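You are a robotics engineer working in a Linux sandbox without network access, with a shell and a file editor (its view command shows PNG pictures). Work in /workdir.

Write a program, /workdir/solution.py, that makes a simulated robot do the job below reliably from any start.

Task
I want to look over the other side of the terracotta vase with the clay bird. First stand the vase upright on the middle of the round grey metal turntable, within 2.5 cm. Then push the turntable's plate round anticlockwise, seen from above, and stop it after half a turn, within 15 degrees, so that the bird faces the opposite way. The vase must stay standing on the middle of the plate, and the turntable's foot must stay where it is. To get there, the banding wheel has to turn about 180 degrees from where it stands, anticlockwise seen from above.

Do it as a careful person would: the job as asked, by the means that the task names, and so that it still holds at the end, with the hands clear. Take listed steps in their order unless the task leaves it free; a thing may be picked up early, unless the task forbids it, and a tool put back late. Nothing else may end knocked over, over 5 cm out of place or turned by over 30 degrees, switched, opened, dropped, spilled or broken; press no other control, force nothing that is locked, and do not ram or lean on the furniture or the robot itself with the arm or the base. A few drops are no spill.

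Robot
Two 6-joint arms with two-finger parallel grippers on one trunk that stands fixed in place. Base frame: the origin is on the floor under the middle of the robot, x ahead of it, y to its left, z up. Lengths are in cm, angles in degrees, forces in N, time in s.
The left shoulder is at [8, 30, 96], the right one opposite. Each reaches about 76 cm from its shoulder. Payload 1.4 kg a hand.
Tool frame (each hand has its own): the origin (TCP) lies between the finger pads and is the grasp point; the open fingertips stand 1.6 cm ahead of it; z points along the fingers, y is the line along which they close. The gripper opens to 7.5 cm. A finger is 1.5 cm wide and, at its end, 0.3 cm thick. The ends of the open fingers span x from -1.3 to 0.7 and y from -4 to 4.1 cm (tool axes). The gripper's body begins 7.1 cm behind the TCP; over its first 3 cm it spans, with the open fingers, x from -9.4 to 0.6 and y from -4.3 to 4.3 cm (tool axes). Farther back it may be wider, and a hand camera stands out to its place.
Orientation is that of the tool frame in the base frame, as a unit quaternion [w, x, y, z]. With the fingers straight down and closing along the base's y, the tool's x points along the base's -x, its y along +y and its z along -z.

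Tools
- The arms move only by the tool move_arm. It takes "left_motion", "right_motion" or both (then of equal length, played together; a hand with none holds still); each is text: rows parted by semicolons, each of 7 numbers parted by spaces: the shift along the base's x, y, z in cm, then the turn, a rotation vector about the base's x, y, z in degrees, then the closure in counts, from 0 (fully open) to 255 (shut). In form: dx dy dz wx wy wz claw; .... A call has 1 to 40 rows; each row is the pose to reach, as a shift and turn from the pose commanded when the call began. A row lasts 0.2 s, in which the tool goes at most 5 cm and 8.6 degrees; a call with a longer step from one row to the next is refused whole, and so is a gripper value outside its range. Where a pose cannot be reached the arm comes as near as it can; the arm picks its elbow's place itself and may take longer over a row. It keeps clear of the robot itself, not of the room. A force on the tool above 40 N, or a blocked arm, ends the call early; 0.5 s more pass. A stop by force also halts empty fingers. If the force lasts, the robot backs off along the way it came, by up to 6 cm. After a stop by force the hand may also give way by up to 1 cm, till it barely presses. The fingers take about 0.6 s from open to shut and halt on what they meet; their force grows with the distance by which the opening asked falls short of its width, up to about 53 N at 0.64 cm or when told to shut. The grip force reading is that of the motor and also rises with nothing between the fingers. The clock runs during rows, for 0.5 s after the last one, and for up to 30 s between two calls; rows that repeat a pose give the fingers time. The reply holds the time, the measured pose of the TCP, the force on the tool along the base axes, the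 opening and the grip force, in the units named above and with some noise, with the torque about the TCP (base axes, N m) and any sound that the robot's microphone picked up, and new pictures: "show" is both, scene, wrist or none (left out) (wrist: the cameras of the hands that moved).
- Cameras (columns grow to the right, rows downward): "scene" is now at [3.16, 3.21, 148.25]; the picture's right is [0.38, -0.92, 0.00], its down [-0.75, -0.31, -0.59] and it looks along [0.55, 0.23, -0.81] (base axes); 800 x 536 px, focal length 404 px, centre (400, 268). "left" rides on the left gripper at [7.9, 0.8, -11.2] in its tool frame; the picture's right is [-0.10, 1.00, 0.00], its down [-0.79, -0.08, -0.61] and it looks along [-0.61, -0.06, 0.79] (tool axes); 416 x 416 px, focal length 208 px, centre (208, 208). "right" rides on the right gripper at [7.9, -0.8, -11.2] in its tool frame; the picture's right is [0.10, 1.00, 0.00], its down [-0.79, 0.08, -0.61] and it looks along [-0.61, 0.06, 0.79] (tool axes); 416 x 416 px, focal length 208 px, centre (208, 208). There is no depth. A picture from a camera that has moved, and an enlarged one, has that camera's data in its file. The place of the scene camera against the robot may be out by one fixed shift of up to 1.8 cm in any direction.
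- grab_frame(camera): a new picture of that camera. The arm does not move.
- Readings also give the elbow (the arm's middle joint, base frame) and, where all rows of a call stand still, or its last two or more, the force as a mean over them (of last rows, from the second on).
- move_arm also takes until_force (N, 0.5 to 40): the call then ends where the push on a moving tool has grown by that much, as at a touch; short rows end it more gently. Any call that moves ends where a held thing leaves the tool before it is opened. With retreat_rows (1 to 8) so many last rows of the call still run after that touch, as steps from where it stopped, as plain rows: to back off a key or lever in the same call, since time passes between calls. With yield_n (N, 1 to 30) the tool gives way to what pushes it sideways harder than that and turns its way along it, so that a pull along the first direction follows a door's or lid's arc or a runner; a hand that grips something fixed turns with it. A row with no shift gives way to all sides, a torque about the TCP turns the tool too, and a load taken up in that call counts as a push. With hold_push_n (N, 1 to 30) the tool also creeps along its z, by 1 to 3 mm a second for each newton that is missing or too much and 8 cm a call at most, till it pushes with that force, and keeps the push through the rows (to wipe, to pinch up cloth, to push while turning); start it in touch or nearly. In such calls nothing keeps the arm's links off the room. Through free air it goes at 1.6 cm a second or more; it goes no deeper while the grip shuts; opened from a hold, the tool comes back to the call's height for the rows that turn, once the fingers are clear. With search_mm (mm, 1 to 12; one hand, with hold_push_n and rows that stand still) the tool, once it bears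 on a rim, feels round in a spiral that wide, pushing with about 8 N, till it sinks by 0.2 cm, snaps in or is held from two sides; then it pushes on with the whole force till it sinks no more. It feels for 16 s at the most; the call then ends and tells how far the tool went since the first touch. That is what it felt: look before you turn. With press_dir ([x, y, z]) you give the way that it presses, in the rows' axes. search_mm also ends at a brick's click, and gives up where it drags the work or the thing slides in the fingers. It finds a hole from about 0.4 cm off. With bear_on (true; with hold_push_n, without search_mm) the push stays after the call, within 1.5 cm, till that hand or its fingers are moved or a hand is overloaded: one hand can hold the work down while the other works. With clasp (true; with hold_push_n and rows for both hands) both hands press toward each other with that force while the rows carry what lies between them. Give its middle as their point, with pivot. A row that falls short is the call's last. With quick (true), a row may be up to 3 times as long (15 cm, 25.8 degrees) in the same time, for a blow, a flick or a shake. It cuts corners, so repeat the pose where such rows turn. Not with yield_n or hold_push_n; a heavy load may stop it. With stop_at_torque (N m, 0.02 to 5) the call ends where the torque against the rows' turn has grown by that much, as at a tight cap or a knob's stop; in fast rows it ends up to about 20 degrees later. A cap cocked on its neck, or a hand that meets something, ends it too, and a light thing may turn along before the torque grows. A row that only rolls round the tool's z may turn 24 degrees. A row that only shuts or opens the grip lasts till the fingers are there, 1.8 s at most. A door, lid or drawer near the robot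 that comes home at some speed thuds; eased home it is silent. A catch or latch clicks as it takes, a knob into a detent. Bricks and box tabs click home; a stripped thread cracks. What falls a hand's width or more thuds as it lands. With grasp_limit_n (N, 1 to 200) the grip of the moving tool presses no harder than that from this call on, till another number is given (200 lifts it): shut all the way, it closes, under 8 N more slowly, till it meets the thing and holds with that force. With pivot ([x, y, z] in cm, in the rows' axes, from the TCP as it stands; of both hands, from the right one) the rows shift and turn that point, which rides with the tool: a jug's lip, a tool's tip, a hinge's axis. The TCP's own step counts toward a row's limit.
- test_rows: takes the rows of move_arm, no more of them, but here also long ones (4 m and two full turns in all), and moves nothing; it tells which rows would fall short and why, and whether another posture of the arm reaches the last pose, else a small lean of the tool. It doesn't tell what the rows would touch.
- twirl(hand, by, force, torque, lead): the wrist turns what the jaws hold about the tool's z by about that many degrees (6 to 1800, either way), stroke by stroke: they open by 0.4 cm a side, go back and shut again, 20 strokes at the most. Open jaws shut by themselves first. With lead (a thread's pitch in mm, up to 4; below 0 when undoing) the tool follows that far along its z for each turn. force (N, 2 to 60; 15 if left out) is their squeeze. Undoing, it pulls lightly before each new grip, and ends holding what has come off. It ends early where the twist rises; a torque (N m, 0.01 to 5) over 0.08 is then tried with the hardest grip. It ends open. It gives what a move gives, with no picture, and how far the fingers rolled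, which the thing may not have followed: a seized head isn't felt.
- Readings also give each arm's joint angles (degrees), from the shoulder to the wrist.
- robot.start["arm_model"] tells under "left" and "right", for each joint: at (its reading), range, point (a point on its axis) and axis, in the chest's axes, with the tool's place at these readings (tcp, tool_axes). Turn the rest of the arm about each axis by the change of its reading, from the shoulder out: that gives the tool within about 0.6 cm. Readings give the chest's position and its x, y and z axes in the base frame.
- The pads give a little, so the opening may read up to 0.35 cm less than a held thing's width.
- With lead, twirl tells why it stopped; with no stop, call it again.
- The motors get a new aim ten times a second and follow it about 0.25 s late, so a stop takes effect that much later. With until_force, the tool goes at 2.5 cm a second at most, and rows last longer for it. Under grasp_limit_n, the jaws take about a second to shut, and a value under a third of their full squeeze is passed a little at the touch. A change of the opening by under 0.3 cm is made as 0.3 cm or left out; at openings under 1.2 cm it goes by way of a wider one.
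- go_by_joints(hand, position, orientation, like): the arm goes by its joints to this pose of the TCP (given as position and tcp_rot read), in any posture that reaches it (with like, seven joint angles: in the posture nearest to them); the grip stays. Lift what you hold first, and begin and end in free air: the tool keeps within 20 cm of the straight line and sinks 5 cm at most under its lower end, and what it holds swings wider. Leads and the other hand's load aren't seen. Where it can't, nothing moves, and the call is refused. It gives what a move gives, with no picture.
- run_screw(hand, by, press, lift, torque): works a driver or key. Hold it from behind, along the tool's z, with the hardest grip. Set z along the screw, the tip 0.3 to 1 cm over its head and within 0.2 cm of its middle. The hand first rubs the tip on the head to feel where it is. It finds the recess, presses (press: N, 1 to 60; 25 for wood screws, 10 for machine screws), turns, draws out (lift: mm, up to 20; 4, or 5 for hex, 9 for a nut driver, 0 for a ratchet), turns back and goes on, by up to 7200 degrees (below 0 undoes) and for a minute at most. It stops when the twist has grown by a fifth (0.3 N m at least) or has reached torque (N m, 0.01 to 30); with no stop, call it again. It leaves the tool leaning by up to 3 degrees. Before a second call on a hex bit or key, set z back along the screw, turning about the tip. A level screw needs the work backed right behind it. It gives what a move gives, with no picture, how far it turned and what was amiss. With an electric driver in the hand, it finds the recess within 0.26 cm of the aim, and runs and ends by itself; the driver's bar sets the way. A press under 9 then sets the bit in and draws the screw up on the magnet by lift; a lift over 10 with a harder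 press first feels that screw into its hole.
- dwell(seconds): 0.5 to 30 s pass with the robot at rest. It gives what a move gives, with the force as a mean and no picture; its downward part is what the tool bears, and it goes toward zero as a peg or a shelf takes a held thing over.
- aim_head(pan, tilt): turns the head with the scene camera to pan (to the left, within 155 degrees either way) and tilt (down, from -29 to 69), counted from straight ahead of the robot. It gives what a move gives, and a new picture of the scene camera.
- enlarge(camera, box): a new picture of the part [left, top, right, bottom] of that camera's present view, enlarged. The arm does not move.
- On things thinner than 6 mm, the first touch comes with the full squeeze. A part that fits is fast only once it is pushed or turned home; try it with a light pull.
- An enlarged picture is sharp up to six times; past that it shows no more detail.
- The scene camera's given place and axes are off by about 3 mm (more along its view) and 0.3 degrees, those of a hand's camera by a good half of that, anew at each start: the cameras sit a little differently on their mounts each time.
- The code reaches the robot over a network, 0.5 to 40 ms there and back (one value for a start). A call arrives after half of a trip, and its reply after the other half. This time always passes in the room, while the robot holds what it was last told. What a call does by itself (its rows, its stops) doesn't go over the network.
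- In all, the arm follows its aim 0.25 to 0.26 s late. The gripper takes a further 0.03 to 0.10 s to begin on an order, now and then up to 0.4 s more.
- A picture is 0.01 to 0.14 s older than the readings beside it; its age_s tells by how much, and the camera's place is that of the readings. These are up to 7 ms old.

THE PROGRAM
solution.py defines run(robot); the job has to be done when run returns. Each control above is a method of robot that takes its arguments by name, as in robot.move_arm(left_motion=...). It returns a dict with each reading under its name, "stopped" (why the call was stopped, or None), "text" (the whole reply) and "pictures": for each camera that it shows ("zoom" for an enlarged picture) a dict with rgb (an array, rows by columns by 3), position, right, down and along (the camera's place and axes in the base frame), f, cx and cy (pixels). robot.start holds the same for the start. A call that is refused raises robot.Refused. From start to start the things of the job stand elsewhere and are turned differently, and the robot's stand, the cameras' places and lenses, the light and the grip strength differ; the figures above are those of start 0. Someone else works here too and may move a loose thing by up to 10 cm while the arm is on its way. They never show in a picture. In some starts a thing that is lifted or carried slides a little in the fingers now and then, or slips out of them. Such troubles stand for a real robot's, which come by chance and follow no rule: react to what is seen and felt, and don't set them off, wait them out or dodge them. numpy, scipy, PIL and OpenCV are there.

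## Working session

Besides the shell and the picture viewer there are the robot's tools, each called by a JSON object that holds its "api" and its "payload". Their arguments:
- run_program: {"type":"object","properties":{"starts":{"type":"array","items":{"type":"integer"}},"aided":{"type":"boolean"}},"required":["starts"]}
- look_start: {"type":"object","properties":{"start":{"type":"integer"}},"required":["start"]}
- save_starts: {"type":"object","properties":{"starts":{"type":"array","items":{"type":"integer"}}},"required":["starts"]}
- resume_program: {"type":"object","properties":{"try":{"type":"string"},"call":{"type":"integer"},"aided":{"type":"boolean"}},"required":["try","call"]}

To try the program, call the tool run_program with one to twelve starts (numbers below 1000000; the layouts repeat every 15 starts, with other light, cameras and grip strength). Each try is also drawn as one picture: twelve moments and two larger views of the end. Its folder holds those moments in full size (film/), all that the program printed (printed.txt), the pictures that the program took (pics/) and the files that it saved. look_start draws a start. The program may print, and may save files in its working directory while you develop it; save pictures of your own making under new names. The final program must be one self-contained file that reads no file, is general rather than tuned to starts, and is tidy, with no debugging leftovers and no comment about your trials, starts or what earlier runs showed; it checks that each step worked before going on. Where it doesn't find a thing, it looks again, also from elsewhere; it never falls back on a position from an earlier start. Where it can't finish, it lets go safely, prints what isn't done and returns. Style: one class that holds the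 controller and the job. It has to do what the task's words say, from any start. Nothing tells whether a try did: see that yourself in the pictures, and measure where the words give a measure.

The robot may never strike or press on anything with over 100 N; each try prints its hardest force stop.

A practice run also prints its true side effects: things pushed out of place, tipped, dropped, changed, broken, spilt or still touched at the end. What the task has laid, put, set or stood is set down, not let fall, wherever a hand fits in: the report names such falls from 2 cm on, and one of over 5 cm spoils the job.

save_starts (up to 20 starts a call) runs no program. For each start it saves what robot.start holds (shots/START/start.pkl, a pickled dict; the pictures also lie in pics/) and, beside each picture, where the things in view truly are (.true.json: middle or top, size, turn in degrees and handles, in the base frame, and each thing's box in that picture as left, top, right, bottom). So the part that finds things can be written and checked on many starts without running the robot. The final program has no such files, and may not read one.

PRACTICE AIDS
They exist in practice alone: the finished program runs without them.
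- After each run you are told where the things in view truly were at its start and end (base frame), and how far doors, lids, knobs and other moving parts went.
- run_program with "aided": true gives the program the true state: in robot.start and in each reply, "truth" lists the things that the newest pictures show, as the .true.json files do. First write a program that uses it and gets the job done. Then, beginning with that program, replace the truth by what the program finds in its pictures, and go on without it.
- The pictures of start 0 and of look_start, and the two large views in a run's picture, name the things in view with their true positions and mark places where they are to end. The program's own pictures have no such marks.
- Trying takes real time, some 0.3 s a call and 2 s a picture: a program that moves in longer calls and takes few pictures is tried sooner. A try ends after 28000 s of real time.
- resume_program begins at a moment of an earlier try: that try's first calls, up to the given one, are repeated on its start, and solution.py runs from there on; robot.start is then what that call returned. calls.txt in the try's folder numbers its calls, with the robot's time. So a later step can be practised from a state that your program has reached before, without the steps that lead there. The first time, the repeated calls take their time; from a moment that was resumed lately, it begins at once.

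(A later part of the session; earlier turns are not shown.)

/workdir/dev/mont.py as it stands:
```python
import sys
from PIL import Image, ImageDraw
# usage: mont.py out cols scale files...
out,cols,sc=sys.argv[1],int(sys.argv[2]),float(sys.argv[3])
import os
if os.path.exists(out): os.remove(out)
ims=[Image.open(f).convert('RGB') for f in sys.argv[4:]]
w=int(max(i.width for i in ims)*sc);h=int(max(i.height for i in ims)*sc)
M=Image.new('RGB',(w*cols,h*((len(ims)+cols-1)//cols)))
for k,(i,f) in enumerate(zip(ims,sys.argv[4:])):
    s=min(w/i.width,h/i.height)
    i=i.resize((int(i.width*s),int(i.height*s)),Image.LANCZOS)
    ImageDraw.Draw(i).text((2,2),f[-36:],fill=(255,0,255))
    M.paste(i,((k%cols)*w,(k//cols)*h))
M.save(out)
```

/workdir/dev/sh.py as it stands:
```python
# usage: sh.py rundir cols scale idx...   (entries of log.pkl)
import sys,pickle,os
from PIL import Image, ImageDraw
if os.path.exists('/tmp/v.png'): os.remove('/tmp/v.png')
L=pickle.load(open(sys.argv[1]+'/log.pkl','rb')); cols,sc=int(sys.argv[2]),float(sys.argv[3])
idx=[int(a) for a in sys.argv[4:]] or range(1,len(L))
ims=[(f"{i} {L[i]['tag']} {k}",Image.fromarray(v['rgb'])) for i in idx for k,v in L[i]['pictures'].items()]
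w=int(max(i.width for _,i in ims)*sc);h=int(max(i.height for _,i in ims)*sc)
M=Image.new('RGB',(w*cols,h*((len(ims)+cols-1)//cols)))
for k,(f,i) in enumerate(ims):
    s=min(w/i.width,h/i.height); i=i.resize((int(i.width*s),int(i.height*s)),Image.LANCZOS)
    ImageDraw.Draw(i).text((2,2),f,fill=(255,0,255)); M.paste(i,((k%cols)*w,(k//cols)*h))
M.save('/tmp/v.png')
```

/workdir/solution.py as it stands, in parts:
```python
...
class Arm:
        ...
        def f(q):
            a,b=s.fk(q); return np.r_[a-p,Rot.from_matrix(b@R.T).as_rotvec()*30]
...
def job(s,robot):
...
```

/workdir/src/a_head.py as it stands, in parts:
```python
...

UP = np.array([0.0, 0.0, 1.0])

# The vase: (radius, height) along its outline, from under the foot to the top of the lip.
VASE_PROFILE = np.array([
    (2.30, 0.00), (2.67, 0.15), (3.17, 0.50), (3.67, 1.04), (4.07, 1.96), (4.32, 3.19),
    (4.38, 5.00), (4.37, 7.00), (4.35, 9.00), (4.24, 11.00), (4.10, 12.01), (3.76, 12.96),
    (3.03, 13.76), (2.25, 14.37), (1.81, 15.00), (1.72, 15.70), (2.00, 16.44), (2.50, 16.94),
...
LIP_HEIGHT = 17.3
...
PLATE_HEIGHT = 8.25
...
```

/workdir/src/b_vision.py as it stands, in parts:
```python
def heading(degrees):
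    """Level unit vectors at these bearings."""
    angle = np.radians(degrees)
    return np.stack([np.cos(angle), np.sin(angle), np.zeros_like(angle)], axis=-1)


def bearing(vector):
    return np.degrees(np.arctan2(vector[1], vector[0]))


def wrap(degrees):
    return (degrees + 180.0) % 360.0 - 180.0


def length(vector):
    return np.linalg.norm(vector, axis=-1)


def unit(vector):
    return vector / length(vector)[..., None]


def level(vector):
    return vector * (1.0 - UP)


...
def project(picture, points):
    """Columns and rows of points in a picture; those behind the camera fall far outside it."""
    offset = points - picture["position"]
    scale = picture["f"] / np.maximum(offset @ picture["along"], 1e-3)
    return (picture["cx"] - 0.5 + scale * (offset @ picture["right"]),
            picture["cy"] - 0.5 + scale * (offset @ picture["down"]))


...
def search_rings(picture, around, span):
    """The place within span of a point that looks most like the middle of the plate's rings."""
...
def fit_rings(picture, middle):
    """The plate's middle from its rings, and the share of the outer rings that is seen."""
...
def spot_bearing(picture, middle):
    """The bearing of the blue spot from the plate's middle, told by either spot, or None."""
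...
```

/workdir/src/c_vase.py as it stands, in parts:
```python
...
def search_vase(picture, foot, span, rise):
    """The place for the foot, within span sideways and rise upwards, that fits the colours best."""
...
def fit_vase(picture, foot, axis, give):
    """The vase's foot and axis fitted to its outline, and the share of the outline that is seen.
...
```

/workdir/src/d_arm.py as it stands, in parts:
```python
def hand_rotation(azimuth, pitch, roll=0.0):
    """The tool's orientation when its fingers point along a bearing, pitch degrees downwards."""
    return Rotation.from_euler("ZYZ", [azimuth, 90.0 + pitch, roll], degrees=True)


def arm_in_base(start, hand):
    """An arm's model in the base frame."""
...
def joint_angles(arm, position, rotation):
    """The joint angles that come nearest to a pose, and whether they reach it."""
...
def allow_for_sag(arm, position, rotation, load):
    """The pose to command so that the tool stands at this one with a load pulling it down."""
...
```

```bash
cd /workdir && python - <<'E'
s=open('src/a_head.py').read().rstrip()+'''

# The arms: joint stiffness in N cm per radian, and poses that leave the scene camera's view free.
JOINT_STIFFNESS = np.array([8000.0, 8000.0, 8000.0, 8000.0, 1000.0, 1000.0, 1000.0])
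REST = {"left": ([33.0, 42.0, 106.0], (20.0, 30.0, 0.0)),
        "right": ([33.0, -34.0, 98.0], (0.0, 55.0, -90.0))}
HEAD_POSES = [(10.0, 52.0), (30.0, 55.0), (-12.0, 55.0), (10.0, 66.0), (10.0, 40.0)]
OPEN, SHUT, AJAR = 0, 255, 119

# The left hand pinches the vase's lip, with the lip's middle at GRIP in the tool's frame.
GRIP = np.array([-1.4, 0.0, -0.6])
VASE_WEIGHT = 4.8
CLEARANCE = 2.5

# The right hand pushes the plate with the pad of its upper finger, at PAD in the tool's frame.
PAD = np.array([0.0, -2.0, 1.5])
PUSH_RADIUS = 7.3
PUSH_FORCE = 3.0
LONGEST_STROKE = 66.0


'''
open('src/a_head.py','w').write(s)
E
cat > src/e_job.py <<'E'
class VaseTurner:
    """The controller and the job. A step that has not worked raises RuntimeError."""

    def __init__(self, robot):
        self.robot = robot
        self.readings = robot.start
        self.scene = robot.start["pictures"]["scene"]
        self.arms = {hand: arm_in_base(robot.start, hand) for hand in REST}
        self.commands = {hand: self.pose(hand) for hand in REST}
        self.aims = {hand: (*self.pose(hand), 0.0) for hand in REST}
        self.claws = {hand: OPEN for hand in REST}
        self.plate = None
        self.first_bearing = None

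    # Moving

    def pose(self, hand):
        w, x, y, z = self.readings[hand + "_tcp_rot"]
        return np.array(self.readings[hand + "_position"], float), Rotation.from_quat([x, y, z, w])

    def play(self, hand, aims):
        """Take a hand through aims of (position, rotation, load), one to a row."""
        for first in range(0, len(aims), 40):
            part = aims[first:first + 40]
            poses = [allow_for_sag(self.arms[hand], *aim) for aim in part]
            origin, facing = self.commands[hand]
            rows = [[*(place - origin), *(turn * facing.inv()).as_rotvec(degrees=True)]
                    for place, turn in poses]
            motion = "; ".join(" ".join(f"{value:.3f}" for value in row) + f" {self.claws[hand]}"
                               for row in rows)
            self.readings = self.robot.move_arm(**{hand + "_motion": motion})
            if self.readings["stopped"]:
                self.commands[hand], self.aims[hand] = self.pose(hand), (*self.pose(hand), 0.0)
                raise RuntimeError(f"the {hand} arm was stopped ({self.readings['stopped']})")
            self.commands[hand], self.aims[hand] = poses[-1], part[-1]

    def shift(self, hand, offset, rotation=None, load=None, step=1.2):
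        """Move a hand in a straight line, starting and ending gently."""
        position, facing, borne = self.aims[hand]
        turn = np.zeros(3) if rotation is None else (rotation * facing.inv()).as_rotvec()
        gain = 0.0 if load is None else load - borne
        rows = int(max(length(offset) / step, np.degrees(length(turn)) / 5.5, abs(gain) / 0.6)) + 1
        times = np.r_[np.arange(1, rows + 1) / rows, 1.0]
        self.play(hand, [(position + part * offset, Rotation.from_rotvec(part * turn) * facing,
                          borne + part * gain) for part in times ** 2 * (3.0 - 2.0 * times)])

    def travel(self, hand, position, rotation):
        """Move an empty hand by a way that stays as high as its higher end."""
        offset = position - self.aims[hand][0]
        if offset[2] > 0.0:
            self.shift(hand, offset[2] * UP, step=3.0)
        self.shift(hand, level(offset), rotation, step=3.0)
        if offset[2] < 0.0:
            self.shift(hand, offset[2] * UP, step=2.0)

    def bear(self, hand, load):
        """Take up a load or put it off on the spot; a negative load presses down."""
        self.shift(hand, np.zeros(3), load=load)

    def set_claw(self, hand, closure):
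        self.claws[hand] = closure
        self.play(hand, [self.aims[hand]] * 5)

    def rest(self, hand):
        position, angles = REST[hand]
        if length(position - self.aims[hand][0]) > 0.1:
            self.travel(hand, np.array(position), hand_rotation(*angles))

    def raise_hands(self):
        """Bring the hands straight up from the table and out of the scene camera's view."""
        for hand, height in (("left", 101.0), ("right", 97.0)):
            rise = max(height - self.aims[hand][0][2], 0.0)
            self.shift(hand, rise * UP, hand_rotation(0.0, 65.0), step=3.0)
            self.rest(hand)

    # Looking

    def close_up(self, foot):
        """An enlarged scene picture of what stands at a place, or None if that is out of view."""
        middle = foot + 6.0 * UP
        pixel = np.array(project(self.scene, middle))
        size = self.scene["rgb"].shape[1::-1]
        if np.any(pixel < 0.0) or np.any(pixel > size):
            return None
        half = 14.0 * self.scene["f"] / ((middle - self.scene["position"]) @ self.scene["along"])
        box = np.clip([pixel - half, pixel + half], 0, size).astype(int).ravel().tolist()
        return self.robot.enlarge(camera="scene", box=box)["pictures"]["zoom"]

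    def overviews(self):
        """Scene pictures from one head pose after another."""
        for pan, tilt in HEAD_POSES:
            self.readings = self.robot.aim_head(pan=pan, tilt=tilt)
            self.scene = self.readings["pictures"]["scene"]
            yield self.scene

    def plate_guesses(self):
        if self.plate is not None:
            yield self.plate
        for overview in self.overviews():
            yield search_rings(overview, WORK_MIDDLE + PLATE_HEIGHT * UP, WORK_SPAN)

    def find_plate(self):
        """Measure anew where the plate is, and return the picture that shows it."""
        for guess in self.plate_guesses():
            picture = self.close_up(guess)
            if picture is not None:
                middle, share = fit_rings(picture, search_rings(picture, guess, 3.0))
                if share > 0.38:
                    self.plate = middle
                    return picture
        raise RuntimeError("the turntable was not found")

    def vase_on_plate(self, picture):
        """The foot of the vase if the picture shows it standing on the plate."""
        return standing_vase(picture, self.plate, 7.0)

    def find_vase(self):
        """The foot of the vase, on the plate or on the table."""
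        foot = self.vase_on_plate(self.find_plate())
        if foot is not None:
            return foot
        table = level(WORK_MIDDLE) + (self.plate[2] - PLATE_HEIGHT) * UP
        for overview in self.overviews():
            guess = search_vase(overview, table, WORK_SPAN, 0.0)
            foot = standing_vase(self.close_up(guess), guess, 3.0)
            if foot is not None:
                return foot
        raise RuntimeError("the vase was not found standing")

    def sight_vase(self, hand, foot):
        """The vase's foot and axis as a hand's camera sees them, near where they are expected."""
        picture = self.robot.grab_frame(camera=hand)["pictures"][hand]
        foot, axis, share = fit_vase(picture, search_vase(picture, foot, 4.0, 3.0), UP,
                                     [3.0, 3.0, 3.0, 6.0])
        LOG("sight", hand, foot, np.degrees(axis[:2]), share)
        if share < 0.4:
            raise RuntimeError(f"the vase is not where the {hand} hand expects it")
        return foot, axis

    def sight_lip(self, ahead=0.0):
        """Where the left camera sees the lip, and how far that is off a point ahead of the grip."""
        position, rotation = self.pose("left")
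        expected = position + rotation.apply(GRIP + [0.0, 0.0, ahead])
        foot, axis = self.sight_vase("left", expected - LIP_HEIGHT * UP)
        lip = foot + LIP_HEIGHT * axis
        LOG("lip in tool", ahead, rotation.inv().apply(lip - expected))
        return lip, lip - expected

    # Standing the vase on the plate

    def holding(self):
        return self.claws["left"] == SHUT and 2.5 < self.readings["left_finger_gap"] < 6.8

    def grip_rotation(self, foot):
        """An orientation of the left hand that serves both for taking and for placing the vase."""
        arm = self.arms["left"]
        azimuth = bearing(unit(level(np.array([foot, self.plate]) - arm["point"][0])).sum(axis=0))
        above = level(foot) + (self.plate[2] + CLEARANCE + 4.0) * UP
        stations = [(foot, 0.0), (foot, STAND_OFF), (above, 0.0),
                    (self.plate + (CLEARANCE + 4.0) * UP, 0.0), (self.plate, STAND_OFF)]
        for swing in (0.0, -20.0, 20.0, -40.0):
            for pitch in (30.0, 38.0, 22.0):
                rotation = hand_rotation(azimuth + swing, pitch)
                if all(joint_angles(arm, grip_position(place, rotation, ahead), rotation)[1]
                       for place, ahead in stations):
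                    return rotation
        raise RuntimeError("the vase or the turntable is out of reach")

    def advance(self, distance):
        self.shift("left", self.aims["left"][1].apply([0.0, 0.0, distance]))

    def line_up(self, ahead, tolerance, limit):
        """Correct the left hand till the lip lies straight ahead of its grip, at a distance."""
        for _ in range(5):
            _, error = self.sight_lip(ahead)
            if length(error) > limit:
                raise RuntimeError("the vase has moved")
            across = error @ self.pose("left")[1].apply([0.0, 1.0, 0.0])
            if abs(across) < tolerance and length(error) < 2.0 * tolerance:
                return
            self.shift("left", error)
        raise RuntimeError("the fingers did not line up with the vase's lip")

    def grasp(self, foot):
        rotation = self.grip_rotation(foot)
        self.travel("left", grip_position(foot, rotation, STAND_OFF), rotation)
        self.line_up(STAND_OFF, 0.8, 5.0)
        self.advance(STAND_OFF - 5.0)
        self.line_up(5.0, 0.35, 2.5)
        self.advance(5.0)
        self.line_up(0.0, 0.35, 2.0)
        self.set_claw("left", SHUT)
        if not self.holding():
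            raise RuntimeError("the fingers did not close on the vase")

    def carried_foot(self, offset):
        """Where the foot of the held vase is, from its lip and the offset that it had standing."""
        if not self.holding():
            raise RuntimeError("the vase has slipped out of the fingers")
        return self.sight_lip()[0] + offset

    def carry(self, foot):
        """Lift the vase and bring it over the middle of the plate; return its height above it."""
        offset = foot - self.sight_lip()[0] - UNREAD_SAG * UP
        self.bear("left", VASE_WEIGHT)
        for _ in range(3):
            lack = self.plate[2] + CLEARANCE - foot[2]
            if lack < 0.7:
                break
            self.shift("left", lack * UP, step=0.9)
            foot = self.carried_foot(offset)
        else:
            raise RuntimeError("the vase did not come up")
        self.find_plate()
        for _ in range(6):
            self.shift("left", level(self.plate - foot))
            foot = self.carried_foot(offset)
            picture = self.find_plate()
            guess = search_vase(picture, foot, 4.0, 0.0)
            seen, axis, share = fit_vase(picture, guess, UP, [3.0, 3.0, 0.3, 4.0])
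            LOG("hover", foot - self.plate, seen - self.plate, np.degrees(axis[:2]), share)
            if share > 0.3:
                foot = seen
                if length(level(foot - self.plate)) < 0.5:
                    break
        return foot[2] - self.plate[2]

    def set_down(self, height):
        self.shift("left", -height * UP, step=0.4)
        self.bear("left", 0.0)
        picture = self.find_plate()
        guess = search_vase(picture, self.plate, 4.0, 0.0)
        seen, axis, share = fit_vase(picture, guess, UP, [3.0, 3.0, 0.01, 4.0])
        LOG("down", seen - self.plate, np.degrees(axis[:2]), share)
        self.sight_lip()

    def release(self):
        self.set_claw("left", OPEN)
        self.line_up(0.0, 0.35, 2.5)
        self.advance(-STAND_OFF)
        self.rest("left")

    def stand_vase(self):
        foot = self.find_vase()
        LOG("found", foot, self.plate)
        self.grasp(foot)
        self.set_down(self.carry(foot))
        self.release()

    # Turning the plate

    def stroke(self, foot, angle):
        """Lay a finger's pad on the plate and push it round by an angle."""
        near = bearing(self.arms["right"]["point"][0] - self.plate)
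        rotation = hand_rotation(near + 180.0, 55.0, -90.0)
        lookout = self.plate + 14.0 * heading(near) + 8.0 * UP - rotation.apply(PAD)
        self.claws["right"] = AJAR
        if length(lookout - self.aims["right"][0]) > 0.5:
            self.travel("right", lookout, rotation)
        seen, axis = self.sight_vase("right", foot)
        position, facing = self.pose("right")
        upright = Rotation.from_rotvec(np.cross(axis, UP))
        way = upright.apply(seen - position - facing.apply(PAD)) + self.plate - foot
        middle = self.aims["right"][0] + way
        LOG("middle", middle + rotation.apply(PAD) - self.plate)
        arc = middle + PUSH_RADIUS * heading(near + np.linspace(-0.5, 0.5, int(abs(angle) / 3.0) + 3) * angle)
        self.shift("right", arc[0] + 2.0 * UP - self.aims["right"][0], step=2.0)
        self.shift("right", -2.0 * UP, step=0.5)
        self.bear("right", -PUSH_FORCE)
        SNAP(self)
        self.play("right", [(place, rotation, -PUSH_FORCE) for place in arc[1:]])
        SNAP(self)
        self.bear("right", 0.0)
        self.shift("right", 2.5 * UP, step=0.7)
        self.shift("right", lookout - self.aims["right"][0], step=2.0)

    def turn_plate(self):
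        for _ in range(8):
            picture = self.find_plate()
            foot = self.vase_on_plate(picture)
            spot = spot_bearing(picture, self.plate)
            if foot is None or spot is None:
                LOG("unseen", foot, spot)
                self.rest("right")
                continue
            remaining = wrap(self.first_bearing - spot + 90.0) + 90.0
            LOG("remaining", remaining, foot - self.plate)
            if abs(remaining) < 5.0:
                return
            self.stroke(foot, np.clip(remaining, -LONGEST_STROKE, LONGEST_STROKE))

    def run(self):
        self.raise_hands()
        self.first_bearing = spot_bearing(self.find_plate(), self.plate)
        self.stand_vase()
        self.turn_plate()
        self.rest("right")


def run(robot):
    VaseTurner(robot).run()
E
python - <<'E'
s=open('/workdir/src/a_head.py').read()
s=s.replace('''UP = np.array([0.0, 0.0, 1.0])
''','''UP = np.array([0.0, 0.0, 1.0])

# The part of a table top that the arms can work on: its middle, and how far it spans each way.
WORK_MIDDLE = np.array([50.0, 12.0, 76.0])
WORK_SPAN = 36.0
''').replace('''VASE_WEIGHT = 4.8
''','''STAND_OFF = 11.0
VASE_WEIGHT = 4.8
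UNREAD_SAG = 0.5
''')
open('/workdir/src/a_head.py','w').write(s)
open('/workdir/src/c_vase.py','a').write('''def standing_vase(picture, near, span):
    """The vase's foot if a picture shows the vase upright on the level of a place near it."""
    if picture is None:
        return None
    guess = search_vase(picture, near, span, 0.0)
    foot, _, share = fit_vase(picture, guess, UP, [3.0, 3.0, 0.01, 0.01])
    LOG("standing", foot, share)
    return foot if share > 0.5 else None


''')
open('/workdir/src/d_arm.py','a').write('''def grip_position(foot, rotation, ahead):
    """Where the tool is when the lip of a standing vase lies a distance ahead of the grip."""
    return foot + LIP_HEIGHT * UP - rotation.apply(GRIP + [0.0, 0.0, ahead])


''')
E
cat > dev/wrap.py <<'E'


import pickle, sys, traceback
np.set_printoptions(precision=2, suppress=True, linewidth=220)
_F = []; _L = []; _T = {}
def LOG(*a):
    print('   ', *['%.2f' % x if isinstance(x, float) else x for x in a], file=_F[0], flush=True)
def SNAP(s):
    if DO_SNAP:
        s.close_up(s.plate); s.robot.grab_frame(camera='right')
class _Proxy:
    def __init__(s, robot):
        s.r = robot; s.start = robot.start; s.Refused = robot.Refused; s.state = robot.start; s.job = None
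        s.note('start', {}, robot.start, 'start')
    def note(s, name, kw, r, tag):
        if 'clock' in r: s.state = r
        for t in r.get('truth', []): _T[t['name']] = t
        _L.append(dict(r, tag=tag, T=dict(_T), kw=kw, state={k: v for k, v in s.state.items() if k not in ('pictures', 'truth')}))
        v = _T.get('bird vase'); w = _T.get('banding wheel plate'); o = [len(_L) - 1, tag]
        if name == 'move_arm':
            h = 'left' if 'left_motion' in kw else 'right'
            o += ['t%.0f' % r['clock'], h[0], np.array(r[h + '_position']), 'Fz', r[h + '_contact_force'][2], 'gap', r[h + '_finger_gap']]
            if r['stopped']: o += ['STOP', r['stopped']]
            o += [l for l in r['text'].split('\n') if 'sound' in l.lower() or 'heard' in l.lower()]
        if v and w: o += ['| v', np.array([*v['centre'][:2], v['foot_top_z'][0]]) - w['top'], 'yaw', v.get('yaw'), 'tilt', v.get('tilt'), 'w', _T.get('banding wheel', {}).get('now')]
        if name == 'move_arm': print(*o, file=_F[0], flush=True)
        return r
    def __getattr__(s, name):
        def call(**kw):
            tag = '.'.join([f.name for f in traceback.extract_stack() if hasattr(VaseTurner, f.name) and f.name not in ('run', 'play', '__init__')][-3:])
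            return s.note(name, kw, getattr(s.r, name)(**kw), tag)
        return call
_run = run
def run(robot):
    _F[:] = [open('log.txt', 'w')]; _L.clear(); _T.clear()
    try: _run(_Proxy(robot))
    except Exception: print(traceback.format_exc()[-400:]); LOG(traceback.format_exc())
    finally: pickle.dump(_L, open('log.pkl', 'wb')); _F[0].close()
E
cat > dev/build.sh <<'E'
#!/bin/bash
# build.sh dev|snap|final
cd /workdir
if [ "$1" = final ]; then cat src/*.py | grep -v -E '^\s*(LOG|SNAP)\(' > solution.py
else (cat src/*.py dev/wrap.py; [ "$1" = snap ] && echo "DO_SNAP=True" || echo "DO_SNAP=False"; [ -n "$2" ] && cat $2) > solution.py; fi
python -c "import ast;ast.parse(open('solution.py').read())"
E
chmod +x dev/build.sh; dev/build.sh snap; echo 'def LOG(*a): pass' >> dev/lib.py; python -c "
import pickle;L=pickle.load(open('runs/008_start1/log.pkl','rb'));print(L[18].keys())"
```

```text
dict_keys(['stopped', 'text', 'taken', 'truth', 'pictures', 'tag', 'T', 'state'])
```

{"api": "run_program", "payload": {"starts": [20,26,29], "aided": true}}

```text
start 20: the program ran to its end; ended at 31 s after 26 calls; force stops 0; side effects: bird vase was let fall 5 cm into its place; picture: runs/009_start20/film.png
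truly, at the start (base frame, cm): bird vase middle [38.6, 26.3, 85.2], turned 46.0 degrees; banding wheel plate top [44.6, 2.9, 84.8], turned -42.0 degrees; banding wheel middle [44.6, 2.9, 84.1], turned to -0.0 degrees (shut 0.0, open 360.0); round rolling board middle [65.3, 20.0, 76.8], turned -42.0 degrees; small clay lump middle [69.0, 23.3, 77.3]; clay ball middle [30.2, 40.0, 77.7]; banding wheel stand middle [44.6, 2.9, 79.4], turned -42.0 degrees; talc bottle cap middle [76.3, 11.9, 85.9], turned -42.0 degrees; talc bottle middle [76.3, 11.9, 81.4], turned -42.0 degrees; kingfisher sketch middle [69.1, 54.2, 76.6], its own corners [[56.9, 50.2, 76.5], [68.7, 41.3, 76.6], [81.3, 58.1, 76.5], [69.5, 67.0, 76.6]], 100% lying open; clay tub lid middle [49.1, 63.4, 81.6], turned -32.0 degrees; clay tub middle [49.1, 63.4, 79.1], turned -32.0 degrees; ball stylus middle [85.3, 30.2, 77.0], turned -49.0 degrees; right table drawer middle [68.2, -15.7, 68.1], slid to 0.0 (shut 0.0, open 25.0); modelling stick middle [87.7, 34.7, 77.0], turned -37.0 degrees; needle tool middle [76.4, 1.8, 77.1], turned 54.0 degrees
truly, at the end (base frame, cm): bird vase middle [39.1, 25.7, 85.5], turned 40.0 degrees; banding wheel plate top [44.6, 2.9, 84.8], turned -42.0 degrees; banding wheel middle [44.6, 2.9, 84.1], turned to -0.0 degrees (shut 0.0, open 360.0); clay ball middle [30.2, 40.0, 77.7]; clay pellet middle [62.1, 22.8, 77.2], turned -22.0 degrees; banding wheel stand middle [44.6, 2.9, 79.4], turned -42.0 degrees; rolled clay beak middle [63.9, 17.8, 77.2]; round rolling board middle [65.3, 20.0, 76.8], turned -42.0 degrees; left table drawer middle [16.1, 31.1, 68.1], slid to 0.0 (shut 0.0, open 25.0); talc bottle cap middle [76.3, 11.9, 85.9], turned -42.0 degrees
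truly, parts that move: banding wheel turns from 0 (shut) to 360 (open) degrees: -0 at the start, -0 to -0 on the way, -0 at the end; right table drawer slides from 0 (shut) to 250 (open) mm: 0 at the start, 0 to 0 on the way, 0 at the end; fan rotor turns from 0 (shut) to 180 (open) degrees: 0 at the start, 0 to 0 on the way, 0 at the end; left table drawer slides from 0 (shut) to 250 (open) mm: 0 at the start, 0 to 0 on the way, 0 at the end
part in times ** 2 * (3.0 - 2.0 * times)])
                      ^^^^^^^^^^^^^^^^^^^^^^^^^^^^^^^^^^^^^^^^^^^^^^^^^^^^^^^^^^^^^^^^^^^
  File "solution.py", line 359, in play
    raise RuntimeError(f"the {hand} arm was stopped ({self.readings['stopped']})")
RuntimeError: the left arm was stopped (stopped in row 9 (left hand): the held thing left the tool; the commanded pose is now the measured one)

start 26: the program ran to its end; ended at 121 s after 105 calls; force stops 0; side effects: none; picture: runs/009_start26/film.png
truly, at the start (base frame, cm): bird vase middle [53.4, 15.2, 83.8], turned -61.0 degrees; banding wheel plate top [42.9, -10.2, 83.3], turned -51.0 degrees; banding wheel middle [42.9, -10.2, 82.7], turned to -0.0 degrees (shut 0.0, open 360.0); clay ball middle [34.6, 28.8, 76.3]; banding wheel stand middle [42.9, -10.2, 78.0], turned -51.0 degrees; clay tub lid middle [57.0, 48.8, 80.2], turned -41.0 degrees; clay tub middle [57.0, 48.8, 77.7], turned -41.0 degrees; fan rotor middle [42.7, 70.7, 101.6], turned to 0.0 degrees (shut 0.0, open 180.0)
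truly, at the end (base frame, cm): bird vase middle [39.7, -8.7, 92.0], turned 118.0 degrees; banding wheel plate top [42.9, -10.2, 83.3], turned 132.0 degrees; banding wheel middle [42.9, -10.2, 82.7], turned to 183.2 degrees (shut 0.0, open 360.0); fan rotor middle [42.7, 70.7, 101.6], turned to 0.0 degrees (shut 0.0, open 180.0); clay ball middle [34.6, 28.8, 76.3]; banding wheel stand middle [42.9, -10.2, 78.0], turned -51.0 degrees; clay tub lid middle [57.0, 48.8, 80.2], turned -41.0 degrees; desk fan speed dial middle [41.4, 68.1, 79.8], turned to 0.0 degrees (shut 0.0, open 120.0); small round clay cutter middle [12.9, 55.6, 76.1], turned -51.0 degrees; clay tub middle [57.0, 48.8, 77.7], turned -41.0 degrees; large round clay cutter middle [19.9, 64.5, 76.1], turned -51.0 degrees; desk fan middle [44.6, 74.4, 95.0], turned -27.0 degrees; right table drawer middle [63.3, -32.3, 66.7], slid to 0.0 (shut 0.0, open 25.0)
truly, parts that move: banding wheel turns from 0 (shut) to 360 (open) degrees: -0 at the start, -41.7 to 183.7 on the way, 183.2 at the end; fan rotor turns from 0 (shut) to 180 (open) degrees: 0 at the start, 0 to 0 on the way, 0 at the end; right table drawer slides from 0 (shut) to 250 (open) mm: 0 at the start, 0 to 0 on the way, 0 at the end; desk fan speed dial turns from 0 (shut) to 120 (open) degrees: 0 at the start, 0 to 0 on the way, 0 at the end

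start 29: the program ran to its end; ended at 54 s after 46 calls; force stops 0; side effects: vase is still touched; picture: runs/009_start29/film.png
truly, at the start (base frame, cm): bird vase middle [61.6, 32.5, 84.4], turned 174.0 degrees; banding wheel plate top [47.9, -3.5, 83.9], turned -51.0 degrees; banding wheel middle [47.9, -3.5, 83.2], turned to -0.0 degrees (shut 0.0, open 360.0); clay ball middle [39.6, 35.4, 76.9]; banding wheel stand middle [47.9, -3.5, 78.5], turned -51.0 degrees; clay tub lid middle [62.0, 55.4, 80.8], turned -41.0 degrees; clay tub middle [62.0, 55.4, 78.3], turned -41.0 degrees; right table drawer middle [68.2, -25.7, 67.2], slid to 0.0 (shut 0.0, open 25.0); rolled clay beak middle [69.3, 8.1, 76.4]; round rolling board middle [71.1, 9.9, 75.9], turned -51.0 degrees; small round clay cutter middle [18.0, 62.3, 76.6], turned -51.0 degrees; needle tool middle [79.1, -9.8, 76.2], turned 45.0 degrees; kingfisher sketch middle [80.3, 43.1, 75.7], its own corners [[67.6, 41.2, 75.7], [77.8, 30.5, 75.7], [93.0, 45.1, 75.7], [82.7, 55.7, 75.7]], 100% lying open
truly, at the end (base frame, cm): bird vase middle [48.8, -3.6, 92.7], turned 171.0 degrees; banding wheel plate top [47.9, -3.5, 83.9], turned -53.0 degrees; banding wheel middle [47.9, -3.5, 83.2], turned to -1.9 degrees (shut 0.0, open 360.0); banding wheel stand middle [47.9, -3.5, 78.5], turned -51.0 degrees; rolled clay beak middle [69.3, 8.1, 76.4]; talc bottle cap middle [80.6, 0.2, 85.0], turned -51.0 degrees; round rolling board middle [71.1, 9.9, 75.9], turned -51.0 degrees; needle tool middle [79.1, -9.8, 76.2], turned 45.0 degrees; talc bottle middle [80.6, 0.2, 80.5], turned -51.0 degrees; small clay lump middle [75.2, 12.6, 76.5]; right table drawer middle [68.2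, -25.7, 67.2], slid to 0.0 (shut 0.0, open 25.0); fine brush middle [85.5, -15.6, 76.7], turned 39.0 degrees; round brush middle [87.3, -18.0, 76.8], turned 39.0 degrees
truly, parts that move: banding wheel turns from 0 (shut) to 360 (open) degrees: -0 at the start, -1.9 to 0.1 on the way, -1.9 at the end; right table drawer slides from 0 (shut) to 250 (open) mm: 0 at the start, 0 to 0 on the way, 0 at the end; fan rotor turns from 0 (shut) to 180 (open) degrees: 0 at the start, 0 to 0 on the way, 0 at the end
^^
  File "solution.py", line 620, in run
    self.stand_vase()
    ~~~~~~~~~~~~~~~^^
  File "solution.py", line 573, in stand_vase
    self.release()
    ~~~~~~~~~~~~^^
  File "solution.py", line 564, in release
    self.line_up(0.0, 0.35, 2.5)
    ~~~~~~~~~~~~^^^^^^^^^^^^^^^^
  File "solution.py", line 502, in line_up
    raise RuntimeError("the vase has moved")
RuntimeError: the vase has moved
```

```bash
cd /workdir && cat > dev/lg.sh <<'E'
#!/bin/bash
grep -v -E '^\s+(File|~|\^|self\.|raise|_run|Vase|try)|^\s*$|raise_hands|rest\.travel' runs/$1/log.txt | sed -E 's/stand_vase\.//; s/turn_plate\.//; s/\.shift//; s/ +/ /g; s/\[ /[/g' | cut -c1-170
E
chmod +x dev/lg.sh; dev/lg.sh 009_start20; dev/lg.sh 009_start29; dev/lg.sh 009_start26 | head -62
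```

```text
 standing [52.27 1.29 84.99] 0.03
 standing [38.84 26.09 76.74] 0.70
 found [38.84 26.09 76.74] [45. 2.08 84.99]
12 grasp.travel t17 l [29.91 29.82 105.96] Fz -1.3 gap 7.49 | v [-6. 23.4 -8.3] yaw 46.0 tilt 0 w -0.0
13 grasp.travel t19 l [29.72 29.55 98.15] Fz 1.9 gap 7.49 | v [-6. 23.4 -8.3] yaw 46.0 tilt 0 w -0.0
 sight left [38.81 27.19 76.28] [-1.78 -0.29] 0.68
 lip in tool 11.00 [0.93 0.86 -0.44]
15 grasp.line_up t20 l [29.49 30.8 97.86] Fz 2.7 gap 7.49 | v [-6. 23.4 -8.3] yaw 46.0 tilt 0 w -0.0
 sight left [38.79 27.45 76.14] [-1.03 -0.85] 0.76
 lip in tool 11.00 [0.48 -0.2 0.21]
17 grasp.advance t22 l [34.24 28.86 94.68] Fz 2.3 gap 7.49 | v [-6. 23.4 -8.3] yaw 46.0 tilt 0 w -0.0
 sight left [38.8 27.01 76.31] [-1.13 -0.18] 0.80
 lip in tool 5.00 [0.03 -0.23 0.14]
19 grasp.advance t24 l [37.82 27.34 91.73] Fz 0.7 gap 7.49 | v [-6. 23.4 -8.3] yaw 46.0 tilt 0 w -0.0
 sight left [38.77 27.01 76.34] [-1.09 -0.68] 0.93
 lip in tool 0.00 [-0.63 -0.28 0.31]
21 grasp.line_up t25 l [38.25 26.82 91.99] Fz -1.9 gap 7.49 | v [-6. 23.4 -8.3] yaw 46.0 tilt 0 w -0.0
 sight left [38.78 27. 76.36] [-1.23 -0.61] 0.94
 lip in tool 0.00 [-0.11 0.05 -0.12]
23 grasp.set_claw t26 l [38.27 26.87 91.97] Fz 0.3 gap 5.83 | v [-6. 23.4 -8.3] yaw 46.0 tilt 0 w -0.0
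 sight left [38.75 27.08 76.37] [-1. -0.67] 0.95
 lip in tool 0.00 [-0.15 0.07 -0.11]
25 carry.bear t29 l [38.48 26.83 92.23] Fz -5.0 gap 5.83 | v [-5.8 23.4 -8.2] yaw 46.0 tilt 0 w -0.0
26 carry t31 l [40.16 26.79 103.66] Fz -2.8 gap 0.0 STOP stopped in row 9 (left hand): the held thing left the tool; the commanded pose is now the measured one | v [-5.6 
 Traceback (most recent call last):
 borne + part * gain) for part in times ** 2 * (3.0 - 2.0 * times)])
RuntimeError: the left arm was stopped (stopped in row 9 (left hand): the held thing left the tool; the commanded pose is now the measured one)
 standing [54.97 -8.99 83.29] 0.07
 standing [61.79 32.57 75.04] 0.82
 found [61.79 32.57 75.04] [48.81 -3.56 83.29]
12 grasp.travel t17 l [52.44 35.78 106.1 ] Fz -2.7 gap 7.51 | v [13.7 36. -8.3] yaw 174.0 tilt 0 w -0.0
13 grasp.travel t19 l [52.61 35.82 96.94] Fz 2.4 gap 7.51 | v [13.7 36. -8.3] yaw 174.0 tilt 0 w -0.0
 sight left [62.99 33.51 77.7 ] [-4.74 -3.99] 0.79
 lip in tool 11.00 [-1.55 -0.76 -1.05]
15 grasp.line_up t20 l [51.96 34.84 97.21] Fz -3.0 gap 7.51 | v [13.7 36. -8.3] yaw 174.0 tilt 0 w -0.0
 sight left [63.12 33.5 77.93] [-4.58 -3.92] 0.82
 lip in tool 11.00 [-1.99 0.6 -0.68]
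17 grasp.line_up t21 l [52.7 35.21 99.57] Fz -2.9 gap 7.51 | v [13.7 36. -8.3] yaw 174.0 tilt 0 w -0.0
 sight left [63.19 33.84 77.69] [-2.99 -4.26] 0.75
 lip in tool 11.00 [0.36 0.39 0.53]
19 grasp.advance t23 l [57.28 33.76 97.24] Fz -1.0 gap 7.51 | v [13.7 36. -8.3] yaw 174.0 tilt 0 w -0.0
 sight left [62.93 33.31 77.48] [-5.08 -3.52] 0.74
 lip in tool 5.00 [1.41 -0.19 0.68]
21 grasp.line_up t24 l [57.58 33.68 96.41] Fz 2.1 gap 7.51 | v [13.7 36. -8.3] yaw 174.0 tilt 0 w -0.0
 sight left [62.75 33.23 77.46] [-4.12 -3.68] 0.69
 lip in tool 5.00 [0.85 -0.3 0.12]
23 grasp.line_up t25 l [57.22 33.44 95.33] Fz 1.8 gap 7.51 | v [13.7 36. -8.3] yaw 174.0 tilt 0 w -0.0
 sight left [62.76 33.12 77.55] [-4.31 -3.48] 0.89
 lip in tool 5.00 [-0.32 -0.01 -0.25]
25 grasp.advance t27 l [60.99 32.12 92.52] Fz 1.0 gap 7.51 | v [13.7 36. -8.3] yaw 174.0 tilt 0 w -0.0
 sight left [62.22 32.93 77.3 ] [-3.9 -3.8] 0.87
 lip in tool 0.00 [-0.41 -0.3 -0.27]
27 grasp.set_claw t29 l [61.23 32.35 92.68] Fz 0.7 gap 5.72 | v [13.9 36.3 -8.3] yaw 174.0 tilt 1 w -0.0
 sight left [62.41 33.01 77.37] [-3.74 -2.74] 0.84
 lip in tool 0.00 [-0.33 -0.11 -0.27]
29 carry.bear t32 l [61.37 32.36 93. ] Fz -4.7 gap 5.72 | v [14. 36.3 -8.2] yaw 174.0 tilt 1 w -0.0
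30 carry t35 l [61.69 32.38 102.65] Fz -6.4 gap 5.71 | v [13.9 36.6 1.1] yaw 174.0 tilt 2 w -0.0
 sight left [62.33 33.76 87.26] [-2.93 -4.83] 0.87
 lip in tool 0.00 [-0.08 -0.12 -0.49]
32 carry t36 l [61.7 32.35 103.94] Fz -9.8 gap 5.71 | v [13.9 36.6 2.4] yaw 174.0 tilt 2 w -0.0
 sight left [62.29 33.74 88.59] [-2.75 -4.88] 0.86
 lip in tool 0.00 [-0.12 -0.13 -0.51]
35 carry t44 l [48.41 -4.3 105.57] Fz -6.8 gap 5.6 | v [0. 2. 3.6] yaw 174.0 tilt 10 w -0.0
 sight left [46.79 -2.82 90.95] [1.24 -3.71] 0.83
 lip in tool 0.00 [-0.33 -0.09 -1.78]
 hover [-1.14 -0. 4.85] [-1.26 2.72 4.88] [0.04 -5.28] 0.53
38 carry t45 l [49.7 -6.99 105.84] Fz -7.2 gap 5.6 | v [1.4 -0.7 3.8] yaw 174.0 tilt 10 w -0.0
 sight left [48.1 -5.55 91.22] [1.24 -3.64] 0.85
 lip in tool 0.00 [-0.35 -0.1 -1.75]
 hover [0.2 -2.71 5.07] [0.19 0.02 5.08] [-0.64 -4.71] 0.56
41 set_down t49 l [49.71 -7.15 101.38] Fz -1.7 gap 5.6 | v [1.4 -0.8 -0.6] yaw 174.0 tilt 10 w 0.0
42 set_down.bear t51 l [49.74 -7.28 101.14] Fz 3.2 gap 5.6 | v [1.5 -0.9 -0.6] yaw 175.0 tilt 9 w 0.1
 down [0.66 -0.31 0. ] [-1.21 -4.37] 0.54
 sight left [48.1 -5.95 86.52] [1.46 -3.2 ] 0.87
 lip in tool 0.00 [-0.38 -0.09 -1.73]
45 release.set_claw t54 l [49.56 -7.02 100.67] Fz 2.0 gap 7.51 | v [0.9 -0.1 -0.1] yaw 171.0 tilt 2 w -1.9
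 sight left [47.93 -5.86 86.11] [-1.92 1.68] 0.84
 lip in tool 0.00 [0.23 0.89 -2.99]
 Traceback (most recent call last):
RuntimeError: the vase has moved
 standing [47.78 -9.96 83.43] 0.06
 standing [54.44 15.62 75.18] 0.86
 found [54.44 15.62 75.18] [43.79 -9.88 83.43]
12 grasp.travel t18 l [45.83 21. 105.81] Fz -0.9 gap 7.5 | v [10.5 25.4 -8.2] yaw -61.0 tilt 0 w -0.0
13 grasp.travel t20 l [46.24 20.9 96.81] Fz 1.8 gap 7.5 | v [10.5 25.4 -8.2] yaw -61.0 tilt 0 w -0.0
 sight left [54.24 14.74 74.17] [-1.63 0.5 ] 0.47
 lip in tool 11.00 [1.32 -1.28 0.52]
15 grasp.line_up t21 l [45.4 19.82 95.28] Fz 1.3 gap 7.5 | v [10.5 25.4 -8.2] yaw -61.0 tilt 0 w -0.0
 sight left [54.57 14.55 74.11] [-3.5 1.45] 0.58
 lip in tool 11.00 [0.1 0.12 -0.26]
17 grasp.advance t23 l [49.36 17.2 91.95] Fz -0.4 gap 7.5 | v [10.5 25.4 -8.2] yaw -61.0 tilt 0 w -0.0
 sight left [54.43 14.62 74.39] [-1.94 0.9 ] 0.68
 lip in tool 5.00 [-0.91 0.39 0.07]
19 grasp.line_up t24 l [50.35 17.08 93.07] Fz 0.4 gap 7.5 | v [10.5 25.4 -8.2] yaw -61.0 tilt 0 w -0.0
 sight left [54.14 14.79 74.29] [-0.28 0.34] 0.77
 lip in tool 5.00 [0.58 0.08 0.07]
21 grasp.advance t26 l [53.74 15.09 90.27] Fz 1.7 gap 7.5 | v [10.5 25.4 -8.2] yaw -61.0 tilt 0 w -0.0
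 sight left [53.99 14.93 74.38] [0.73 -0.86] 0.83
 lip in tool 0.00 [-0.13 -0.11 0.43]
23 grasp.set_claw t28 l [53.8 15.02 90.24] Fz 0.9 gap 5.83 | v [10.5 25.4 -8.2] yaw -61.0 tilt 0 w -0.0
 sight left [53.96 14.91 74.42] [0.68 -1.19] 0.84
 lip in tool 0.00 [-0.15 -0.21 0.33]
25 carry.bear t30 l [53.99 14.95 90.53] Fz -3.8 gap 5.83 | v [10.7 25.3 -8.1] yaw -61.0 tilt 1 w -0.0
26 carry t34 l [54.34 14.85 100.52] Fz -5.9 gap 5.83 | v [11. 25.1 1.8] yaw -61.0 tilt 0 w -0.0
 sight left [54.72 14.71 84.67] [0.14 -1.05] 0.81
 lip in tool 0.00 [-0.15 -0.17 0.39]
28 carry t35 l [54.4 14.86 101.55] Fz -6.8 gap 5.83 | v [11.1 25.1 2.8] yaw -61.0 tilt 1 w -0.0
 sight left [54.7 14.69 85.71] [0.16 -1.07] 0.81
 lip in tool 0.00 [-0.14 -0.23 0.35]
31 carry t41 l [43.03 -10.51 102.87] Fz -6.4 gap 5.83 | v [-0.2 -0.5 3.6] yaw -62.0 tilt 2 w -0.0
 sight left [43.45 -10.94 87.02] [-0.29 0.08] 0.79
 lip in tool 0.00 [-0.11 -0.18 0.34]
 hover [-0.16 0.05 3.9 ] [0.12 -0.67 3.9 ] [-0.04 0.7 ] 0.29
34 carry t42 l [43.09 -10.57 102.88] Fz -6.5 gap 5.83 | v [-0.1 -0.6 3.7] yaw -62.0 tilt 2 w -0.0
 sight left [43.53 -11.02 87.04] [-0.35 0.06] 0.77
 lip in tool 0.00 [-0.13 -0.2 0.35]
 hover [-0.09 -0.05 3.9 ] [0.21 -0.76 3.91] [-0.34 0.8 ] 0.29
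37 carry t44 l [43.16 -10.53 102.9 ] Fz -6.6 gap 5.83 | v [-0.1 -0.6 3.7] yaw -62.0 tilt 2 w -0.0
 sight left [43.62 -10.97 87.06] [-0.41 0.14] 0.79
 lip in tool 0.00 [-0.12 -0.17 0.34]
 hover [-0.02 0.03 3.91] [0.23 -0.78 3.91] [-0.2 0.77] 0.30
40 carry t45 l [43.16 -10.53 102.9 ] Fz -6.9 gap 5.83 | v [-0.1 -0.6 3.7] yaw -62.0 tilt 2 w -0.0
 sight left [43.67 -10.98 87.08] [-0.49 0.11] 0.79
 lip in tool 0.00 [-0.15 -0.18 0.36]
 hover [0.01 0. 3.91] [0.23 -0.77 3.92] [-0.41 0.8 ] 0.30
43 carry t46 l [43.16 -10.53 102.9 ] Fz -6.9 gap 5.83 | v [-0.1 -0.6 3.7] yaw -62.0 tilt 2 w -0.0
 sight left [43.67 -10.98 87.07] [-0.58 0.16] 0.77
 lip in tool 0.00 [-0.13 -0.18 0.34]
 hover [-0.01 0.02 3.91] [0.22 -0.77 3.93] [-0.31 0.77] 0.30
46 carry t47 l [43.09 -10.16 102.14] Fz -3.1 gap 5.83 | v [-0.4 -0.3 3. ] yaw -62.0 tilt 1 w -0.0
 sight left [43.4 -10.41 86.31] [0.07 -0.52] 0.77
 lip in tool 0.00 [-0.12 -0.18 0.31]
 hover [-0.1 0.39 3.17] [-0.14 -0.31 3.16] [-0.14 0.08] 0.31
49 set_down t50 l [42.95 -10. 99.88] Fz -0.9 gap 5.83 | v [-0.5 -0.1 0.7] yaw -62.0 tilt 2 w -0.0
50 set_down.bear t53 l [42.69 -9.73 98.92] Fz 0.2 gap 5.83 | v [-0.8 0.3 0. ] yaw -62.0 tilt 1 w 1.9
 down [-0.56 0.28 0. ] [-0.47 0.29] 0.30
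 sight left [42.96 -9.88 83.1 ] [0.14 -0.97] 0.78
 lip in tool 0.00 [-0.13 -0.21 0.29]
53 release.set_claw t55 l [42.66 -9.75 98.92] Fz -0.4 gap 7.5 | v [-0.7 0.4 0. ] yaw -62.0 tilt 0 w 1.8
 sight left [42.81 -9.87 83.05] [1.45 -0.71] 0.78
 lip in tool 0.00 [-0.16 0.03 0.46]
55 release.advance t58 l [35.09 -5.14 104.3 ] Fz 1.0 gap 7.5 | v [-0.7 0.4 0. ] yaw -62.0 tilt 0 w 1.8
```

```bash
cd /workdir && dev/lg.sh 009_start26 | tail -n +63 | head -48; python - <<'E'
import pickle
L=pickle.load(open('runs/009_start20/log.pkl','rb')); print(L[26]['text'][:700]); print(L[26]['T']['bird vase'])
E
cat runs/009_start20/printed.txt | head -5; python dev/sh.py runs/009_start26 3 0.6 33 63 64 66 67 76; cp /tmp/v.png /tmp/v1.png; python dev/sh.py runs/009_start29 3 0.6 33 36 37;python dev/mont.py /tmp/v2.png 1 1 /tmp/v1.png /tmp/v.png
```

```text
 standing [43.24 -9.54 83.42] 0.74
 remaining 178.00 [-0.55 0.35 0. ]
59 stroke.travel t65 r [29.01 -17.79 97.56] Fz -1.9 gap 4.0 | v [-0.7 0.4 0. ] yaw -62.0 tilt 0 w 1.8
60 stroke.travel t67 r [29.31 -17.49 91.78] Fz 2.8 gap 4.0 | v [-0.7 0.4 0. ] yaw -62.0 tilt 0 w 1.8
 sight right [45.65 -7.08 84.02] [0.29 0.2 ] 0.41
 middle [2.36 2.35 0.42]
62 stroke t69 r [36.53 -7.85 86.28] Fz 1.9 gap 3.98 | v [0.3 0.7 0. ] yaw -93.0 tilt 0 w -18.7
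63 stroke t71 r [37.95 -6.01 86.31] Fz 6.8 gap 3.98 | v [0.5 0.6 0. ] yaw -115.0 tilt 0 w -41.3
64 stroke.bear t73 r [37.9 -6.01 86.24] Fz 9.3 gap 3.96 | v [0.5 0.6 0. ] yaw -115.0 tilt 0 w -41.7
67 stroke t78 r [42.06 -14.14 86.22] Fz 6.9 gap 3.96 | v [2.6 3. 0. ] yaw 0.0 tilt 0 w 64.0
70 stroke.bear t80 r [42.18 -14.15 86.28] Fz 4.5 gap 3.96 | v [2.6 3. 0. ] yaw 1.0 tilt 0 w 64.8
71 stroke t82 r [40.54 -14.87 86.3 ] Fz -1.9 gap 4.0 | v [3.2 2.3 0. ] yaw -13.0 tilt 0 w 51.1
72 stroke t84 r [29.49 -17.44 91.66] Fz 0.9 gap 4.0 | v [3.2 2.3 0. ] yaw -13.0 tilt 0 w 51.1
 standing [47.06 -7.23 83.44] 0.67
 remaining 128.50 [3.26 2.66 0. ]
 sight right [46.34 -6.86 83.88] [0.61 -1.89] 0.84
 middle [-0.9 -0.08 0.13]
75 stroke t86 r [33.12 -10.81 85.47] Fz -0.4 gap 4.0 | v [3.2 2.3 0. ] yaw -13.0 tilt 0 w 51.1
76 stroke t88 r [33.55 -10.38 83.94] Fz 1.8 gap 4.0 | v [3.2 2.3 0. ] yaw -13.0 tilt 0 w 51.1
77 stroke.bear t90 r [33.45 -10.35 83.8 ] Fz 4.8 gap 4.0 | v [3.2 2.3 0. ] yaw -13.0 tilt 0 w 51.0
80 stroke t95 r [37.05 -17.55 83.76] Fz 3.8 gap 4.0 | v [-0.8 3.9 0. ] yaw 54.0 tilt 0 w 118.2
83 stroke.bear t97 r [37.27 -17.58 83.84] Fz 1.9 gap 4.0 | v [-0.9 3.9 0. ] yaw 55.0 tilt 0 w 119.7
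84 stroke t99 r [36.97 -17.73 85.64] Fz -2.9 gap 4.0 | v [-0.9 3.9 0. ] yaw 55.0 tilt 0 w 119.6
85 stroke t100 r [29.51 -17.48 91.68] Fz 1.0 gap 4.0 | v [-0.9 3.9 0. ] yaw 55.0 tilt 0 w 119.6
 standing [42.41 -5.55 83.43] 0.81
 remaining 60.50 [-1.39 4.34 0. ]
 sight right [41.97 -4.58 83.36] [0.66 0.34] 0.45
 middle [-0.62 0.85 -0.06]
88 stroke t103 r [33.47 -10.35 85.26] Fz 0.0 gap 4.0 | v [-0.9 3.9 0. ] yaw 55.0 tilt 0 w 119.6
89 stroke t105 r [33.86 -9.71 83.87] Fz 2.8 gap 4.0 | v [-0.8 3.9 0. ] yaw 53.0 tilt 0 w 117.6
90 stroke.bear t106 r [33.83 -9.64 83.77] Fz 5.3 gap 4.0 | v [-0.7 3.9 0. ] yaw 53.0 tilt 0 w 116.9
93 stroke t112 r [37.11 -16.44 83.76] Fz 4.4 gap 4.0 | v [-3.2 1.4 0. ] yaw 118.0 tilt 0 w 183.0
96 stroke.bear t114 r [37.23 -16.48 83.81] Fz 2.7 gap 4.0 | v [-3.2 1.4 0. ] yaw 118.0 tilt 0 w 183.7
97 stroke t115 r [36.97 -16.55 85.5 ] Fz -2.8 gap 4.0 | v [-3.2 1.5 0. ] yaw 118.0 tilt 0 w 183.2
98 stroke t117 r [29.47 -17.42 91.71] Fz 0.3 gap 4.0 | v [-3.2 1.5 0. ] yaw 118.0 tilt 0 w 183.2
 standing [39.85 -8.32 83.45] 0.85
 unseen [39.85 -8.32 83.45] None
 standing [39.83 -8.32 83.46] 0.85
 unseen [39.83 -8.32 83.46] None
 standing [39.84 -8.32 83.45] 0.84
 unseen [39.84 -8.32 83.45] None
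 standing [39.84 -8.32 83.44] 0.84
 unseen [39.84 -8.32 83.44] None
 standing [39.83 -8.32 83.46] 0.85
 unseen [39.83 -8.32 83.46] None
clock: 31.3
left_position: [40.16, 26.79, 103.66]
left_tcp_rot: [0.543, 0.17, 0.818, -0.082]
left_contact_force: [-0.9, -0.4, -2.8]
left_moment: [0.05, -0.11, -0.01]
left_finger_gap: 0.0
left_grip_force: 44.5
left_joint angles: [-3.4, -28.0, 0.0, 136.0, 7.4, 68.3, -13.0]
left_elbow: [-4.38, 29.4, 119.31]
right_position: [33.24, -33.95, 98.22]
right_tcp_rot: [0.216, -0.672, 0.675, -0.215]
right_contact_force: [1.2, -0.6, -0.1]
right_moment: [0.02, -0.04, 0.01]
right_finger_gap: 7.49
right_grip_force: 0.1
right_joint angles: [1.5, -31.8, 0.0, 137.1, 39.3, 91.0, -88.5]
right_elbow: [-5.89, -30.3, 118.39]
left joints allow a turn about the tool's z of: [100.0, -130.0]
chest position: [-0.01, 0.0
{'name': 'bird vase', 'centre': [39.0, 25.7, 85.5], 'size': [9.3, 9.5, 17.4], 'yaw': 40.0, 'tilt': 10, 'foot_top_z': [75.8, 95.2]}
part in times ** 2 * (3.0 - 2.0 * times)])
                      ^^^^^^^^^^^^^^^^^^^^^^^^^^^^^^^^^^^^^^^^^^^^^^^^^^^^^^^^^^^^^^^^^^^
  File "solution.py", line 359, in play
    raise RuntimeError(f"the {hand} arm was stopped ({self.readings['stopped']})")
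RuntimeError: the left arm was stopped (stopped in row 9 (left hand): the held thing left the tool; the commanded pose is now the measured one)
```

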